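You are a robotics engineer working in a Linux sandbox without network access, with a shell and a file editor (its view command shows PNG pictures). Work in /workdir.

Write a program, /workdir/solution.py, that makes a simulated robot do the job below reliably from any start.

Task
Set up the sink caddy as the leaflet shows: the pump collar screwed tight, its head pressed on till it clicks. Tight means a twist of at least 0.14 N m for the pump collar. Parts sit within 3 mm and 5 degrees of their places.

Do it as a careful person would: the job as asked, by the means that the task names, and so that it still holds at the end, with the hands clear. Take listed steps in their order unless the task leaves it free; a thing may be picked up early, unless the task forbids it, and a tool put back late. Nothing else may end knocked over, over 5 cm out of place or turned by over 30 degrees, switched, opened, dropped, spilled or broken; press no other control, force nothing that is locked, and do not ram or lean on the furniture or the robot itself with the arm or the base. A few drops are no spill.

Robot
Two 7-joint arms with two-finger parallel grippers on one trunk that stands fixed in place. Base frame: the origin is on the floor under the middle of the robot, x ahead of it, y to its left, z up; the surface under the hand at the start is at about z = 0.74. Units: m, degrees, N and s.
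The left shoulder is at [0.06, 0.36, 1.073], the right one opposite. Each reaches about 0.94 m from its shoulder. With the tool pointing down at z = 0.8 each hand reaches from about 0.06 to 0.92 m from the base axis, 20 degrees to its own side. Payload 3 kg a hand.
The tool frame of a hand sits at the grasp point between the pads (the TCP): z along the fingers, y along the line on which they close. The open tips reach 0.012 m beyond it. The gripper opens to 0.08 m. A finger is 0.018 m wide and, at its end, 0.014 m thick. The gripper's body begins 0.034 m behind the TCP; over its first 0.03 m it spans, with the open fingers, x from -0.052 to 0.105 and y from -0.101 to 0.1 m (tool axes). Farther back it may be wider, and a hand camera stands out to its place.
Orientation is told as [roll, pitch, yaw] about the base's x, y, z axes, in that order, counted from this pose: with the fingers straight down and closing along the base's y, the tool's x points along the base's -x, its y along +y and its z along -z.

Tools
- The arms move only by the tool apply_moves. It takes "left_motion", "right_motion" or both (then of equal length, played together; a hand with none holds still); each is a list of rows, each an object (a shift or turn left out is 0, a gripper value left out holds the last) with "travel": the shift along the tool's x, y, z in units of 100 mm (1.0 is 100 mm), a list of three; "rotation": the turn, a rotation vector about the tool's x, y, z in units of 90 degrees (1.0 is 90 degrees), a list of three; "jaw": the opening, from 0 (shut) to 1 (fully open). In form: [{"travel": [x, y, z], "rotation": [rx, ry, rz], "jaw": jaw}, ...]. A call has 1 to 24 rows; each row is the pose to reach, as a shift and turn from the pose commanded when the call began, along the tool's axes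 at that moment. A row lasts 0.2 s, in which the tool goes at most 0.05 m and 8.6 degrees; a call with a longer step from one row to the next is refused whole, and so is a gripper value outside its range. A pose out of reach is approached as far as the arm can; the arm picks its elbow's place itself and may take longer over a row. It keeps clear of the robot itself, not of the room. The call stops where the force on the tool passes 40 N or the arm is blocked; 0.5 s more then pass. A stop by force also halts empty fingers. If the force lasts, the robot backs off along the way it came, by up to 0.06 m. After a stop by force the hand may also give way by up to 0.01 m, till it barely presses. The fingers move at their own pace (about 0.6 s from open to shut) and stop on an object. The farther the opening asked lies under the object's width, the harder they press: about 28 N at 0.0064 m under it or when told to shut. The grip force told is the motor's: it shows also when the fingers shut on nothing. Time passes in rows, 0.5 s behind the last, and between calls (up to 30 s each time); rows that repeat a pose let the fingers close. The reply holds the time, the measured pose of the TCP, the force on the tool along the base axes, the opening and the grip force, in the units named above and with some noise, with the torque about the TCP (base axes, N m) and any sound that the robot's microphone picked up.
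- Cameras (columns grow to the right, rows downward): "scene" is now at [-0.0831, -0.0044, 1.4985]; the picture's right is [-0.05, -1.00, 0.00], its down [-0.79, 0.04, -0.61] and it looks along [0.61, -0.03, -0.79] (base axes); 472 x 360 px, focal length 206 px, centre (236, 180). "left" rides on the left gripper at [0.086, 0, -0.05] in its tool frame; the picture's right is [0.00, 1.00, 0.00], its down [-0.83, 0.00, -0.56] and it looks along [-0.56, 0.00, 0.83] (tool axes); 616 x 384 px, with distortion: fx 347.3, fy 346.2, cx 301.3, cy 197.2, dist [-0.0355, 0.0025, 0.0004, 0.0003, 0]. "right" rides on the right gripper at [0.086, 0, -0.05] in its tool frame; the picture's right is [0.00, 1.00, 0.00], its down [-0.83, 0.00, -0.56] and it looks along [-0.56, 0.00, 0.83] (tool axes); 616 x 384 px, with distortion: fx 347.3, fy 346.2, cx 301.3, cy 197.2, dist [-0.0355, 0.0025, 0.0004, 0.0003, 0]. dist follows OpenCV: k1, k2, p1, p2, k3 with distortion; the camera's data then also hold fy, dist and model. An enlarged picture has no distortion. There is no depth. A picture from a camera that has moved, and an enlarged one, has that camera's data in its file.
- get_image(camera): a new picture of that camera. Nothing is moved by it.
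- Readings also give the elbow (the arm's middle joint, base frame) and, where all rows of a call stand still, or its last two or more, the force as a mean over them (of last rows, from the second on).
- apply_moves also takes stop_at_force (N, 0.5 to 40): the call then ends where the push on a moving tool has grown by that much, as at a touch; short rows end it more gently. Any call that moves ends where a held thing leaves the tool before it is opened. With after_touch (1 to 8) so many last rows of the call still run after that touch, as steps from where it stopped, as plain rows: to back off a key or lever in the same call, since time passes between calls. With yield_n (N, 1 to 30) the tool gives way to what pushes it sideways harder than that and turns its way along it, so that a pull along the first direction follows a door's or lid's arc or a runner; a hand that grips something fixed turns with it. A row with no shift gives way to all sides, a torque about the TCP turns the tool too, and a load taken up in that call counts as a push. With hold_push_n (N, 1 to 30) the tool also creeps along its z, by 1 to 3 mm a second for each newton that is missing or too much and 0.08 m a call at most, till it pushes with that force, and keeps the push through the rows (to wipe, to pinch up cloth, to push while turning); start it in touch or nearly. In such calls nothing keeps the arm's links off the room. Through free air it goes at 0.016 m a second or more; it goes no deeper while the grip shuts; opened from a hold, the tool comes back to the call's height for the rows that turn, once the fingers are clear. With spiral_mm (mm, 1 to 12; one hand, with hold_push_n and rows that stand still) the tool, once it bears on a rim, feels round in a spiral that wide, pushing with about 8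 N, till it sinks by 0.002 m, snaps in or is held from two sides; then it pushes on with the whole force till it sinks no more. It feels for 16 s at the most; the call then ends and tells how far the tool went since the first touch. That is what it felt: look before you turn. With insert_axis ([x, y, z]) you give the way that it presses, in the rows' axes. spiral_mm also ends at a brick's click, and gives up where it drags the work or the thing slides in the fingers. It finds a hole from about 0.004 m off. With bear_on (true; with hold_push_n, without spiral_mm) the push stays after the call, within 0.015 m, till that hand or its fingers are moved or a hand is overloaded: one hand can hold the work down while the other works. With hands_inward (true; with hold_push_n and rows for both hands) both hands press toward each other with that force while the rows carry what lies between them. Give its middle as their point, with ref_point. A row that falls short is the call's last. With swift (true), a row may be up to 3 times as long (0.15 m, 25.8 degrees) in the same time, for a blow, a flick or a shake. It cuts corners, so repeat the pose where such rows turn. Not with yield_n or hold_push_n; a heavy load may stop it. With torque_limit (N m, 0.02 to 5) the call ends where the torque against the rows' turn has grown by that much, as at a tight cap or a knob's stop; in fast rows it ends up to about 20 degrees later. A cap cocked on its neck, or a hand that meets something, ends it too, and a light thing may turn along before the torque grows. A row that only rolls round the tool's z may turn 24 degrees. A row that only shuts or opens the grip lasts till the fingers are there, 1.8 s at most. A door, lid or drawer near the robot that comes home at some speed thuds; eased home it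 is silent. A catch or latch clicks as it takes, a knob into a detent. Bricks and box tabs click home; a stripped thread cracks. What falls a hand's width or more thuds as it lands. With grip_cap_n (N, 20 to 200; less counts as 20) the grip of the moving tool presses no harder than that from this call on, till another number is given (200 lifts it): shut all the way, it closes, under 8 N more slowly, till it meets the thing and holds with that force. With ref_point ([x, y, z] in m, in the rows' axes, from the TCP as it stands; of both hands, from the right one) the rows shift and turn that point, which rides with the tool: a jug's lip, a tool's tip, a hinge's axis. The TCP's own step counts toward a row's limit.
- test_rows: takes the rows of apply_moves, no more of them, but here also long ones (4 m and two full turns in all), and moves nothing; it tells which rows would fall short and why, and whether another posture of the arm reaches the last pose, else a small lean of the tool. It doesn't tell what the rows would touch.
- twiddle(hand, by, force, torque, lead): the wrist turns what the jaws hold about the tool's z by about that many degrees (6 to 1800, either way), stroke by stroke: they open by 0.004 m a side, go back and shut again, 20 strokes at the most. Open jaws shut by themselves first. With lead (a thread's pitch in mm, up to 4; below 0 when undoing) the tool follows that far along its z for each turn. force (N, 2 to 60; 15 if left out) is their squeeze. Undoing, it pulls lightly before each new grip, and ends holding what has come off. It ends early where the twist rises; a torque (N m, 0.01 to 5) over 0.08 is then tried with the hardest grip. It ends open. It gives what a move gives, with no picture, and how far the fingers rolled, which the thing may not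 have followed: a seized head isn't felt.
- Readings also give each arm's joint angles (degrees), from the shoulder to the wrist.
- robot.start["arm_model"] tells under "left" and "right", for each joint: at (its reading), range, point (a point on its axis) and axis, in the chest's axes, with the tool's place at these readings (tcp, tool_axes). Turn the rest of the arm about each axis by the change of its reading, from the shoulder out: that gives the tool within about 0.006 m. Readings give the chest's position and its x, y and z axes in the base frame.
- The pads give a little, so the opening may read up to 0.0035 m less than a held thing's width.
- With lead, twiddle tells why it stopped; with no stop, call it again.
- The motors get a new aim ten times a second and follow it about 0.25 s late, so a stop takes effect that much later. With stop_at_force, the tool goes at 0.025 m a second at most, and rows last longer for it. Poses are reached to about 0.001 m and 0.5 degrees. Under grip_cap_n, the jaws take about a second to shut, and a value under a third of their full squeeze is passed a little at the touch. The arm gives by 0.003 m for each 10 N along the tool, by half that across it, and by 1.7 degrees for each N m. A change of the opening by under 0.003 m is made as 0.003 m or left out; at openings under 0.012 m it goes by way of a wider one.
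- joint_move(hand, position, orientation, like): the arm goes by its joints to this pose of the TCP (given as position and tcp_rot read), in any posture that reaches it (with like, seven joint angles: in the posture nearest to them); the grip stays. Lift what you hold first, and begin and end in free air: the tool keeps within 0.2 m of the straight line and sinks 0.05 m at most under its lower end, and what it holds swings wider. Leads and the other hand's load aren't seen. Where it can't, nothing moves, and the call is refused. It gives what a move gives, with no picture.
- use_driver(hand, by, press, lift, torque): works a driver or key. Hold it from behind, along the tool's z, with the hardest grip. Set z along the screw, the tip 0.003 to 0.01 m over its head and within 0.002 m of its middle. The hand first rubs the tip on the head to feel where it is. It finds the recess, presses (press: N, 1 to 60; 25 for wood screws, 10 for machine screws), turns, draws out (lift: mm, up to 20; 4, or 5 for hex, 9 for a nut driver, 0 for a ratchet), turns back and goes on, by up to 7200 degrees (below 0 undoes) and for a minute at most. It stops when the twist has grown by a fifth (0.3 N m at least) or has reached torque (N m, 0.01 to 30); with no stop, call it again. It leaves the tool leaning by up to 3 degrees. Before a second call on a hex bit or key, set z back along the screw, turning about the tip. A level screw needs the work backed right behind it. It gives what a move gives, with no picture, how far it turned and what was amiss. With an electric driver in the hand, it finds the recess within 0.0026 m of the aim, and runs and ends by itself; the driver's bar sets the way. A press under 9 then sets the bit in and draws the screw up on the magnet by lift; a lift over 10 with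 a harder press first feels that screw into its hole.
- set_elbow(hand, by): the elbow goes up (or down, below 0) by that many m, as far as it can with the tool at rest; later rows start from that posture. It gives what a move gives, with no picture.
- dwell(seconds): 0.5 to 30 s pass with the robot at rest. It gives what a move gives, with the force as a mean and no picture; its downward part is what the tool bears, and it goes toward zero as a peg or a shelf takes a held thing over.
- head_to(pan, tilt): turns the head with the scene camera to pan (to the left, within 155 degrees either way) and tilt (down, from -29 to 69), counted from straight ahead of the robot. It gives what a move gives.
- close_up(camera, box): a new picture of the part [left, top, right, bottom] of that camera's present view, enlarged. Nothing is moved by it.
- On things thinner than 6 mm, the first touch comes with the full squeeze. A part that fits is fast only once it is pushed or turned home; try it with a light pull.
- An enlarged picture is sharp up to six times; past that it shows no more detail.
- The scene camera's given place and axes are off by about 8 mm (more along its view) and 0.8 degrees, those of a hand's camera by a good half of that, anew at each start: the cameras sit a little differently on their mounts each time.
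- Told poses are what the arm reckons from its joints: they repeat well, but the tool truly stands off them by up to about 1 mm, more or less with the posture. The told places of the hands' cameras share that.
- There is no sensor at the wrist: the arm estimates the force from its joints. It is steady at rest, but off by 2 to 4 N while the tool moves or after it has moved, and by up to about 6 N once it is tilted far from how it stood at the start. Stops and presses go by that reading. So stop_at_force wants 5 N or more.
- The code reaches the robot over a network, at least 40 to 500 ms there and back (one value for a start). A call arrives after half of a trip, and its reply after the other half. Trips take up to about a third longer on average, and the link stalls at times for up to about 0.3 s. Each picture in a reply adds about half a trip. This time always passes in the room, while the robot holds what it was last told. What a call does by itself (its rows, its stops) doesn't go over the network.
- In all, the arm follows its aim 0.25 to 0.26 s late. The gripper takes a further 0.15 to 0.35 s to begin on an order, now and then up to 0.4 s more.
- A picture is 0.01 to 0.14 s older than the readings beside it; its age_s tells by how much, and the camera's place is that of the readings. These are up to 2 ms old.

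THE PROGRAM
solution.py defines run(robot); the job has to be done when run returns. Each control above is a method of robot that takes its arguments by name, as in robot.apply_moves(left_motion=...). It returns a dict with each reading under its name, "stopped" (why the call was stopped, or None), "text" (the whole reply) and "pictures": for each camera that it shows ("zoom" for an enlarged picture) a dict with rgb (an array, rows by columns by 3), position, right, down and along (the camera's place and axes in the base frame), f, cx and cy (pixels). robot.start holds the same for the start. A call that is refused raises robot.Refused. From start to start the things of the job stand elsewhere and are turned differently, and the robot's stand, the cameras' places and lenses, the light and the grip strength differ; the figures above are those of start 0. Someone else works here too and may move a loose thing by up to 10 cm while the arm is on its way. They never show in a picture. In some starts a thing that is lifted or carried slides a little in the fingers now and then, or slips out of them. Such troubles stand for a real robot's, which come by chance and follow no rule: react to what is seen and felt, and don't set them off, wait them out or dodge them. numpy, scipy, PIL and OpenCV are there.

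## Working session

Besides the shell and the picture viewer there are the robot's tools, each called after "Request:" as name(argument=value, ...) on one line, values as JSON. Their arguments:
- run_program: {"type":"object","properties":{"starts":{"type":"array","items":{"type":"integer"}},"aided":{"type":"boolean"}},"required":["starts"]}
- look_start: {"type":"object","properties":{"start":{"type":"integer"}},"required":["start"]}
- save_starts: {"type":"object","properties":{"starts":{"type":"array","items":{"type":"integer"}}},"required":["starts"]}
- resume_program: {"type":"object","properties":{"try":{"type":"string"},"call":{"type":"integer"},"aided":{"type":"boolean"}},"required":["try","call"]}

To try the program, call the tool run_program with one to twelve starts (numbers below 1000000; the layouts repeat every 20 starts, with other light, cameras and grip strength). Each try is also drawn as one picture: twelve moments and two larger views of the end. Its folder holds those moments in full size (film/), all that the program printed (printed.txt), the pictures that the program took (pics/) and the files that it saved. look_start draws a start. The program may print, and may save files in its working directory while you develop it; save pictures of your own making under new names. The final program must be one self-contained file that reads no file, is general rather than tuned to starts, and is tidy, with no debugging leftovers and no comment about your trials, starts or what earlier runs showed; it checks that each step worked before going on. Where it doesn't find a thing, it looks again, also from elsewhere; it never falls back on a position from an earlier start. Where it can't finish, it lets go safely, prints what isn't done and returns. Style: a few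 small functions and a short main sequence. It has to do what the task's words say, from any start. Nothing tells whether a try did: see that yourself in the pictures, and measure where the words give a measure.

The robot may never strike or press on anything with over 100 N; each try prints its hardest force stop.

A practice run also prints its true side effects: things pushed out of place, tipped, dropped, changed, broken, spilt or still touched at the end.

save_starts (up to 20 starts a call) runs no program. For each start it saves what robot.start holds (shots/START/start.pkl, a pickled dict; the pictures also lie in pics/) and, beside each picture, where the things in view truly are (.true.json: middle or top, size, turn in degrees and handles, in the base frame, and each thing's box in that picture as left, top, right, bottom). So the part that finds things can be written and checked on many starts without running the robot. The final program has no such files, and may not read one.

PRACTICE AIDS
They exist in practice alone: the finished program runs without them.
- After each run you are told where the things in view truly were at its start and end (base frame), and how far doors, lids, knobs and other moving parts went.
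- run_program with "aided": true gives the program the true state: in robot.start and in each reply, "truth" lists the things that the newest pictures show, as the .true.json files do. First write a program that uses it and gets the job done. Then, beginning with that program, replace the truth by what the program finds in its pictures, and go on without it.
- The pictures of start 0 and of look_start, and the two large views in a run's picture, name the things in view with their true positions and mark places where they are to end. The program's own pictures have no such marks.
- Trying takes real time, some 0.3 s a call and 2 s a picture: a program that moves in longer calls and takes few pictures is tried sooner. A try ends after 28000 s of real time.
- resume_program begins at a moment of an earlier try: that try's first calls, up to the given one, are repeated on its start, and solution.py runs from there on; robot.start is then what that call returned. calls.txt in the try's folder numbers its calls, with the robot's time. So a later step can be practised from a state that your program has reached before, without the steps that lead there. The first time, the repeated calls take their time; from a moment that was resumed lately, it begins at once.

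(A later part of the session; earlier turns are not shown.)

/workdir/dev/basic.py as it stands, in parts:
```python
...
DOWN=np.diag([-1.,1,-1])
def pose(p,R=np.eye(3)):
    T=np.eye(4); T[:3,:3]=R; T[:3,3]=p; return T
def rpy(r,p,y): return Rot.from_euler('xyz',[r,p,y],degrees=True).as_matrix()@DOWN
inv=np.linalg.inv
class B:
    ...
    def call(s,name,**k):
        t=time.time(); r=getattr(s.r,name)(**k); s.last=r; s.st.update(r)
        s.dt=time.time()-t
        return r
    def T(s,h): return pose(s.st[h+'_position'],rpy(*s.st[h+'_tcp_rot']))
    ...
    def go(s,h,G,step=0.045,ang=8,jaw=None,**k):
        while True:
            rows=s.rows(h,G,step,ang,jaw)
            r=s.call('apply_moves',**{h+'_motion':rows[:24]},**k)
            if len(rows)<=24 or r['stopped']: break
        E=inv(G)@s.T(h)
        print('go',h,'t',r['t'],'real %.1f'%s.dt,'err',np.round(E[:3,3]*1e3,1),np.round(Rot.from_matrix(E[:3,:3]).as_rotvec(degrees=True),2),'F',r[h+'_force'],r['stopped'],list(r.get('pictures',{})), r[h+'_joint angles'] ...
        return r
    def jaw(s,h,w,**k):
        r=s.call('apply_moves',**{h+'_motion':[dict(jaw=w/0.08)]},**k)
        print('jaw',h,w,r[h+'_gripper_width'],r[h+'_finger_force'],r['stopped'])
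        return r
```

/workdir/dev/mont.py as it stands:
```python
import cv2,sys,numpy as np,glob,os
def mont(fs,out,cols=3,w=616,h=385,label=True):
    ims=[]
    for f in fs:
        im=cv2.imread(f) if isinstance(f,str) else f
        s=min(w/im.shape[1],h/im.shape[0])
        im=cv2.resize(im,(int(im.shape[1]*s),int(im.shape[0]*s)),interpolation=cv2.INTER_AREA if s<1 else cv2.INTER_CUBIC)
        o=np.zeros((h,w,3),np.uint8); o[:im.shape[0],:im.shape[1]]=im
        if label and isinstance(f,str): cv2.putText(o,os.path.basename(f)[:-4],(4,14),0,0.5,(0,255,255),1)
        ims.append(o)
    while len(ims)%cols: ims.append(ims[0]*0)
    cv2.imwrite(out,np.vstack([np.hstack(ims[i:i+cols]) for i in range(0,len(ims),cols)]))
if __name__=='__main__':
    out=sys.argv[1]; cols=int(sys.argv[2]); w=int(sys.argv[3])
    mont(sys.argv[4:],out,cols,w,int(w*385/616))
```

Request:
run_program(starts=[0,9,14])

```text
start 0: the program ran to its end; ended at 12 s after 12 calls; force stops 0; side effects: none; picture: runs/006_start0/film.png
truly, at the start (base frame, m): sink caddy middle [0.568, -0.198, 0.757], turned -83.0 degrees; cloth rail middle [0.605, 0.23, 0.822], turned 0.0 degrees; drip grid middle [0.387, 0.215, 0.761], turned -160.0 degrees; pink scourer middle [0.505, 0.245, 0.797], turned -90.0 degrees; brush cup middle [0.418, 0.068, 0.759], turned 46.0 degrees; palm brush middle [0.654, 0.26, 0.778], turned -122.0 degrees; amber bottle middle [0.515, 0.048, 0.801], turned 81.0 degrees; pump collar middle [0.705, 0.049, 0.756], turned 158.0 degrees; pump head middle [0.46, -0.072, 0.752], turned -1.0 degrees; caddy parts board middle [0.535, 0.15, 0.789], turned -90.0 degrees; caddy leaflet middle [0.842, -0.09, 0.873], turned -83.0 degrees
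truly, at the end (base frame, m): sink caddy middle [0.568, -0.198, 0.757], turned -83.0 degrees; cloth rail middle [0.605, 0.23, 0.822], turned 0.0 degrees; pink scourer middle [0.505, 0.245, 0.797], turned -90.0 degrees; palm brush middle [0.654, 0.26, 0.778], turned -122.0 degrees; amber bottle middle [0.515, 0.048, 0.801], turned 81.0 degrees; pump collar middle [0.705, 0.049, 0.756], turned 158.0 degrees; pump head middle [0.46, -0.072, 0.752], turned -1.0 degrees; caddy parts board middle [0.535, 0.15, 0.789], turned -90.0 degrees; caddy leaflet middle [0.842, -0.09, 0.873], turned -83.0 degrees

start 9: the program ran to its end; ended at 14 s after 12 calls; force stops 0; side effects: none; picture: runs/006_start9/film.png
truly, at the start (base frame, m): sink caddy middle [0.681, -0.11, 0.757], turned -93.0 degrees; cloth rail middle [0.755, 0.33, 0.822], turned 0.0 degrees; drip grid middle [0.596, 0.472, 0.767], turned 119.0 degrees; pink scourer middle [0.655, 0.345, 0.797], turned -90.0 degrees; brush cup middle [0.582, 0.193, 0.767], turned 47.0 degrees; palm brush middle [0.722, 0.118, 0.79], turned 76.0 degrees; amber bottle middle [0.845, 0.363, 0.789], turned -173.0 degrees; pump collar middle [0.816, 0.041, 0.756], turned 71.0 degrees; pump head middle [0.804, 0.153, 0.751], turned -121.0 degrees; caddy parts board middle [0.685, 0.25, 0.789], turned -90.0 degrees
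truly, at the end (base frame, m): sink caddy middle [0.681, -0.11, 0.757], turned -93.0 degrees; cloth rail middle [0.755, 0.33, 0.822], turned 0.0 degrees; drip grid middle [0.596, 0.472, 0.767], turned 119.0 degrees; pink scourer middle [0.655, 0.345, 0.797], turned -90.0 degrees; brush cup middle [0.582, 0.193, 0.767], turned 47.0 degrees; palm brush middle [0.722, 0.118, 0.79], turned 76.0 degrees; amber bottle middle [0.845, 0.363, 0.789], turned -173.0 degrees; pump collar middle [0.816, 0.041, 0.756], turned 71.0 degrees; pump head middle [0.804, 0.153, 0.751], turned -121.0 degrees; caddy parts board middle [0.685, 0.25, 0.789], turned -90.0 degrees

start 14: the program ran to its end; ended at 13 s after 12 calls; force stops 0; side effects: none; picture: runs/006_start14/film.png
truly, at the start (base frame, m): sink caddy middle [0.424, -0.173, 0.757], turned -94.0 degrees; cloth rail middle [0.515, 0.304, 0.822], turned 4.0 degrees; drip grid middle [0.468, 0.058, 0.773], turned 83.0 degrees; pink scourer middle [0.415, 0.312, 0.797], turned -86.0 degrees; brush cup middle [0.304, 0.203, 0.759], turned 23.0 degrees; palm brush middle [0.459, 0.126, 0.79], turned -104.0 degrees; amber bottle middle [0.579, 0.204, 0.789], turned -125.0 degrees; pump collar middle [0.312, -0.05, 0.756], turned -95.0 degrees; pump head middle [0.358, 0.128, 0.751], turned 14.0 degrees; caddy parts board middle [0.451, 0.22, 0.789], turned -86.0 degrees; caddy leaflet middle [0.746, -0.034, 0.873], turned -89.0 degrees
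truly, at the end (base frame, m): sink caddy middle [0.424, -0.173, 0.757], turned -94.0 degrees; cloth rail middle [0.515, 0.304, 0.822], turned 4.0 degrees; drip grid middle [0.468, 0.058, 0.773], turned 83.0 degrees; pink scourer middle [0.415, 0.312, 0.797], turned -86.0 degrees; palm brush middle [0.459, 0.126, 0.79], turned -104.0 degrees; amber bottle middle [0.579, 0.204, 0.789], turned -125.0 degrees; caddy parts board middle [0.451, 0.22, 0.789], turned -86.0 degrees; caddy leaflet middle [0.746, -0.034, 0.873], turned -89.0 degrees
```

```bash
cd /workdir; ls runs; python3 dev/mont.py dev/m.png 4 480 $(for d in $(ls -d runs/*_start{0,9,14} | sort | tail -3); do ls $d/pics/00[1-6]*scene.png | sed -n '1,4p'; done)
```

```text
002_start1
003_start0
004_start0
005_start0
006_start0
006_start14
006_start9
```

View /workdir/dev/m.png

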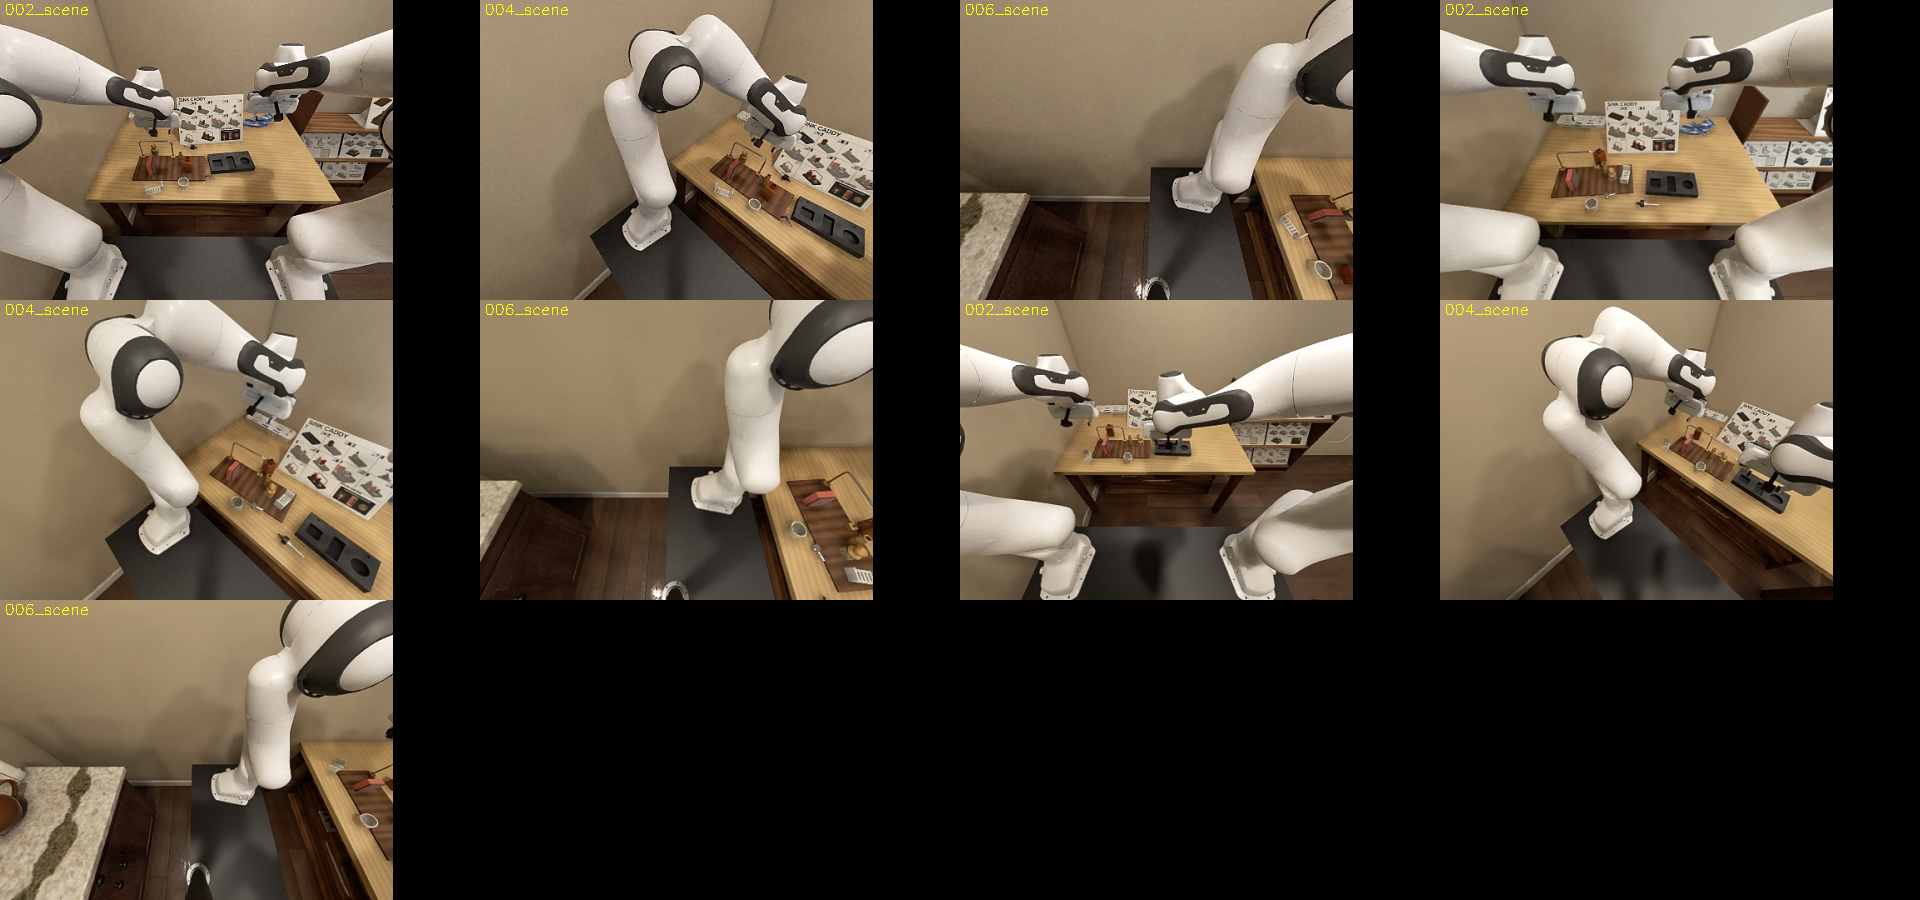

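```bash
cd /workdir; cat > dev/util.py <<'EOF'
import numpy as np, cv2, json, glob, pickle, os
def loadpic(f):
    d=json.load(open(f[:-4]+'.json')); d={k:(np.array(v) if isinstance(v,list) else v) for k,v in d.items()}
    d['rgb']=cv2.imread(f)[:,:,::-1].copy(); d['file']=f; return d
def proj(c,P):
    Q=(np.asarray(P,float)-c['position'])@np.array([c['right'],c['down'],c['along']]).T
    x,y=Q[...,0]/Q[...,2],Q[...,1]/Q[...,2]
    if 'dist' in c:
        k1,k2,p1,p2,k3=c['dist']; r=x*x+y*y; g=1+k1*r+k2*r*r+k3*r**3
        x,y=x*g+2*p1*x*y+p2*(r+2*x*x),y*g+p1*(r+2*y*y)+2*p2*x*y
    return np.stack([c['f']*x+c['cx'],c.get('fy',c['f'])*y+c['cy']],-1)
def ortho(c,z,x0,x1,y0,y1,res):
    X,Y=np.meshgrid(np.arange(x1,x0,-res),np.arange(y1,y0,-res),indexing='ij')
    uv=proj(c,np.stack([X,Y,X*0+z],-1)).astype(np.float32)
    return cv2.remap(c['rgb'],uv[...,0]-0.5,uv[...,1]-0.5,cv2.INTER_LINEAR)
def truth(i):
    d={}
    for c in ['scene','left','right']:
        for t in json.load(open(f'/workdir/shots/{i%20}/pics/000_{c}.true.json'))['things']: d[t['name']]=t
    return d
def save(f,rgb): cv2.imwrite(f,np.ascontiguousarray(rgb[:,:,::-1]))
EOF
cat > dev/t1.py <<'EOF'
from util import *
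ims=[]
for i in [0,1,3,6,8,9,14,17]:
    c=loadpic(f'../shots/{i}/pics/000_scene.png')
    o=ortho(c,0.74,0.1,1.4,-0.9,0.9,0.004).copy()
    for y in np.arange(-0.8,0.81,0.1): 
        u=int((0.9-y)/0.004); cv2.line(o,(u,0),(u,o.shape[0]),(0,0,255) if abs(y)>1e-6 else (255,0,0),1) if round(y*10) in (0,5,6,7) else None
    for x in [0.3,1.0,1.2]: v=int((1.4-x)/0.004); cv2.line(o,(0,v),(o.shape[1],v),(0,0,255),1)
    cv2.putText(o,str(i),(5,20),0,0.7,(255,255,0),2)
    ims.append(o)
save('m.png',np.vstack([np.hstack(ims[:4]),np.hstack(ims[4:])]))
EOF
cd dev; python3 t1.py
```

```text
(no output)
```

View /workdir/dev/m.png

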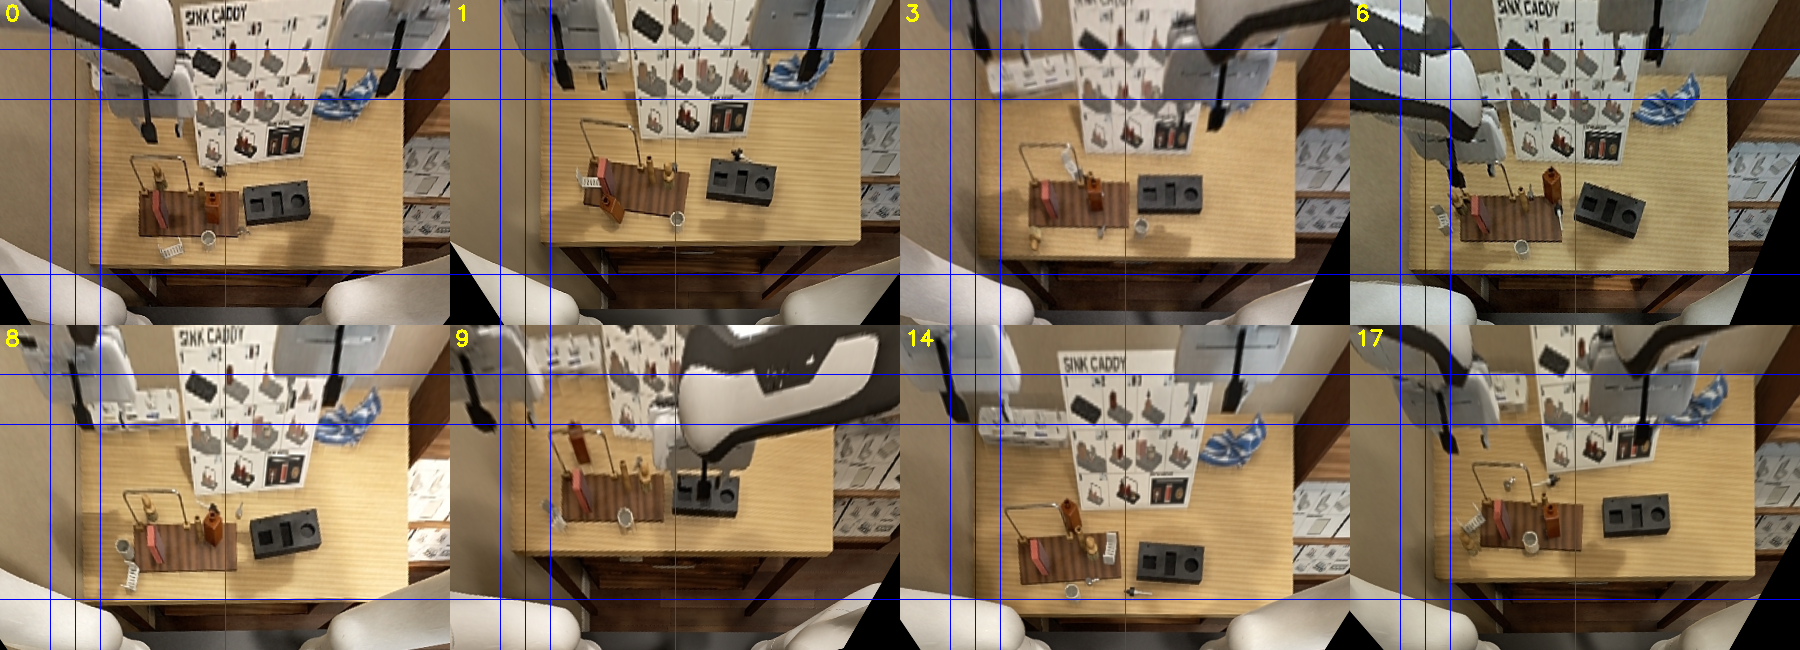

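```bash
cd /workdir; cat > dev/kin.py <<'EOF'
CAM_R=np.array([[0,1,0],[-0.8274,0,-0.5616],[-0.5616,0,0.8274]]).T
MOUNT=pose([0.086,0,-0.05],CAM_R)
class Kin:
    def __init__(s,start,h):
        m=start['arm_model'][h]; c=np.array(start['chest position'])
        s.at=np.array(m['at']); s.lo,s.hi=np.array(m['range']).T
        s.pt=np.array(m['point'])+c; s.ax=np.array(m['axis']); s.ax/=np.linalg.norm(s.ax,axis=1)[:,None]
        s.T0=pose(np.array(m['tcp'])+c,Rot.from_matrix(np.array(m['tool_axes']).T).as_matrix())
    def links(s,q):
        q=np.atleast_2d(q); T=np.tile(np.eye(4),(len(q),1,1)); out=[]
        for i in range(7):
            S=np.tile(np.eye(4),(len(q),1,1)); S[:,:3,:3]=Rot.from_rotvec(np.radians(q[:,i]-s.at[i])[:,None]*s.ax[i]).as_matrix()
            S[:,:3,3]=s.pt[i]-S[:,:3,:3]@s.pt[i]; T=T@S; out.append(T)
        return np.stack(out,1)
    def fk(s,q): return s.links(q)[:,6]@s.T0
    def ik(s,G,q,n=60):
        q=np.array(np.atleast_2d(q),float)
        for _ in range(n):
            L=s.links(q); T=L[:,6]@s.T0
            ax=np.einsum('nkij,kj->nki',L[:,:,:3,:3],s.ax); pt=np.einsum('nkij,kj->nki',L[:,:,:3,:3],s.pt)+L[:,:,:3,3]
            J=np.concatenate([np.cross(ax,T[:,None,:3,3]-pt),ax*0.3],2).transpose(0,2,1)
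            e=np.concatenate([G[...,:3,3]-T[:,:3,3],0.3*Rot.from_matrix(G[...,:3,:3]@T[:,:3,:3].transpose(0,2,1)).as_rotvec()],1)
            d=np.degrees((J.transpose(0,2,1)@np.linalg.solve(J@J.transpose(0,2,1)+1e-4*np.eye(6),e[...,None]))[...,0])
            q=np.clip(q+d/np.maximum(1,np.abs(d).max(1,keepdims=True)/20),s.lo+3,s.hi-3)
        return q,np.linalg.norm(e,axis=1)
def torpy(R): return list(map(float,Rot.from_matrix(R@DOWN).as_euler('xyz',degrees=True)))
def campose(p,along,down):
    a=np.array(along,float); a/=np.linalg.norm(a); r=np.cross(down,a); r/=np.linalg.norm(r)
    return pose(p,np.array([r,np.cross(a,r),a]).T)@inv(MOUNT)
def jmove(b,h,G,seed=None):
    k=Kin(b.r.start,h); q0=np.array(b.st[h+'_joint angles'])
    q,e=k.ik(G,q0 if seed is None else seed); q=q[0]
    n=int(np.ceil(np.abs(q-q0).max()/60))
    for i in range(1,n+1):
        qi=q0+(q-q0)*i/n; T=k.fk(qi)[0] if i<n else G
        r=b.call('joint_move',hand=h,position=list(T[:3,3]),orientation=torpy(T[:3,:3]),like=list(qi))
    E=inv(G)@b.T(h)
    print('jmove',h,'t',r['t'],'ikerr %.4f'%e[0],'q',np.round(q),'dq',np.round(np.array(r[h+'_joint angles'])-q,1),'err',np.round(E[:3,3]*1e3,1),np.round(Rot.from_matrix(E[:3,:3]).as_rotvec(degrees=True),2),'fk',np.round((k.fk(r[h+'_joint angles'])[0]-b.T(h))[:3,3]*1e3,1),r['stopped'])
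EOF
cat dev/basic.py dev/kin.py > solution.py; cat >> solution.py <<'EOF'
def run(robot):
    b=B(robot)
    b.go('left',pose([0.55,0.2,1.1],rpy(0,0,0)))
    jmove(b,'right',campose([0.55,-0.25,1.17],[0,1,0],[0,0,1]))
    def shot():
        b.call('get_image',camera='right'); b.call('close_up',camera='right',box=[301-110,197-70,301+110,197+70])
    shot()
    jmove(b,'left',pose([0.55,0.2,1.1],rpy(0,0,-90))); shot()
    b.jaw('left',0.02); shot()
    b.call('get_image',camera='left')
    b.jaw('left',0.0); b.call('get_image',camera='left')
    b.jaw('left',0.08); b.call('get_image',camera='left')
    jmove(b,'left',pose([0.55,0.2,1.1],rpy(0,0,-180))); shot()
    jmove(b,'left',pose([0.55,0.2,1.1],rpy(0,0,-90)))
    jmove(b,'left',pose([0.55,0.2,1.1],rpy(0,0,0)))
    jmove(b,'left',pose([0.55,0.2,1.1],rpy(0,0,80))); shot()
    jmove(b,'left',pose([0.55,0.2,1.1],rpy(0,0,0)))
    jmove(b,'left',pose([0.55,0.05,1.17],rpy(-90,0,0))); shot()
EOF
```

```text
(no output)
```

Request:
run_program(starts=[10])

```text
start 10: the program ran to its end; ended at 51 s after 36 calls; force stops 0; side effects: none; picture: runs/007_start10/film.png
truly, at the start (base frame, m): sink caddy middle [0.564, -0.109, 0.757], turned -92.0 degrees; cloth rail middle [0.605, 0.33, 0.822], turned 0.0 degrees; drip grid middle [0.393, 0.281, 0.761], turned -74.0 degrees; pink scourer middle [0.505, 0.345, 0.797], turned -90.0 degrees; brush cup middle [0.517, 0.413, 0.771], turned -138.0 degrees; palm brush middle [0.45, -0.005, 0.778], turned 5.0 degrees; amber bottle middle [0.69, 0.037, 0.766], turned -31.0 degrees; pump collar middle [0.657, 0.2, 0.756], turned 71.0 degrees; pump head middle [0.427, 0.094, 0.751], turned -161.0 degrees; caddy parts board middle [0.535, 0.25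, 0.789], turned -90.0 degrees; caddy leaflet middle [0.846, 0.011, 0.873], turned -95.0 degrees
truly, at the end (base frame, m): sink caddy middle [0.564, -0.109, 0.757], turned -92.0 degrees; cloth rail middle [0.605, 0.33, 0.822], turned 0.0 degrees; drip grid middle [0.393, 0.281, 0.761], turned -74.0 degrees; pink scourer middle [0.505, 0.345, 0.797], turned -90.0 degrees; brush cup middle [0.517, 0.413, 0.771], turned -138.0 degrees; palm brush middle [0.45, -0.005, 0.778], turned 5.0 degrees; amber bottle middle [0.69, 0.037, 0.766], turned -31.0 degrees; pump collar middle [0.657, 0.2, 0.756], turned 71.0 degrees; pump head middle [0.427, 0.094, 0.751], turned -161.0 degrees
go left t 1.8 real 1.5 err [-0.2  0.   0.1] [-0.1  0.1  0. ] F [-0.1, -0.9, 1.8] None [] [7.8, -6.6, 9.9, 121.8, 1.2, 64.9, 17.2]
jmove right t 7.9 ikerr 0.0000 q [  22.  -12.  -15.  122.   56.   72. -102.] dq [-2.8 -0.   2.6  0.2  0.6  0.3 -0.6] err [-0.1  0.6  0.1] [ 0.09 -0.17 -0.28] fk [-0.2  0.3 -0.6] None
jmove left t 13.3 ikerr 0.0000 q [ 12.  -7.   6. 122.   1.  65. -72.] dq [ 0.   0.   0.  -0.1 -0.   0.1  0.1] err [ 0.2 -0.1  0.3] [0.1 0.  0. ] fk [ 0.1 -0.5  0.6] None
jaw left 0.02 0.0196 0.0 None
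jaw left 0.0 0.0 19.6 None
jaw left 0.08 0.08 0.0 None
jmove left t 26.3 ikerr 0.0000 q [  17.   -7.    1.  122.    0.   65. -162.] dq [ 0.  -0.   0.1  0.1 -0.2 -0.2 -0.2] err [-0.1 -0.1  0.4] [0.1 0.1 0.3] fk [ 0.1 -0.4 -0.2] None
jmove left t 31.7 ikerr 0.0000 q [ 12.  -7.   6. 122.   1.  65. -72.] dq [ 0.   0.1  0.  -0.2 -0.   0.2  0.3] err [-0.2  0.1  0.1] [ 0.1  0.1 -0.2] fk [ 0.1 -0.2  0.2] None
jmove left t 36.0 ikerr 0.0000 q [  8.  -7.  10. 122.   1.  65.  17.] dq [ 0.  -0.  -0.   0.1  0.1 -0.1  0. ] err [0.1 0.3 0.2] [ 0.1 -0.  -0.1] fk [-0.2 -0.5 -0.6] None
jmove left t 40.0 ikerr 0.0000 q [  4.  -7.  14. 122.   2.  65.  97.] dq [ 0.1 -0.  -0.   0.  -0.2 -0.1  0.2] err [-0.3  0.2 -0.2] [-0.  -0.2 -0.1] fk [ 0.1 -0.2 -0.3] None
jmove left t 45.1 ikerr 0.0000 q [  8.  -7.  10. 122.   1.  65.  17.] dq [ 0.  -0.  -0.   0.   0.1 -0.  -0.1] err [ 0.   0.5 -0.1] [0.2 0.  0. ] fk [-0.1 -0.7 -0.2] None
jmove left t 49.5 ikerr 0.0000 q [ 16.  -1.  -2. 128.  98.  79. -38.] dq [-5.8 -0.1  5.8  0.1  0.3  0.1 -0. ] err [-0.7 -0.3 -0.5] [ 0.2 -0.2  0. ] fk [-0.4 -0.1 -0. ] None
```

```bash
cd /workdir; ls runs/007_start10/pics | grep png | tr '\n' ' '; python3 dev/mont.py dev/m.png 3 616 $(ls runs/007_start10/pics/*_zoom.png) $(ls runs/007_start10/pics/*_left.png | tail -3)
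```

```text
000_left.png 000_right.png 000_scene.png 006_right.png 007_zoom.png 011_right.png 012_zoom.png 014_right.png 016_zoom.png 017_left.png 019_left.png 022_left.png 025_right.png 027_zoom.png 036_right.png 037_zoom.png 043_right.png 044_zoom.png 
```

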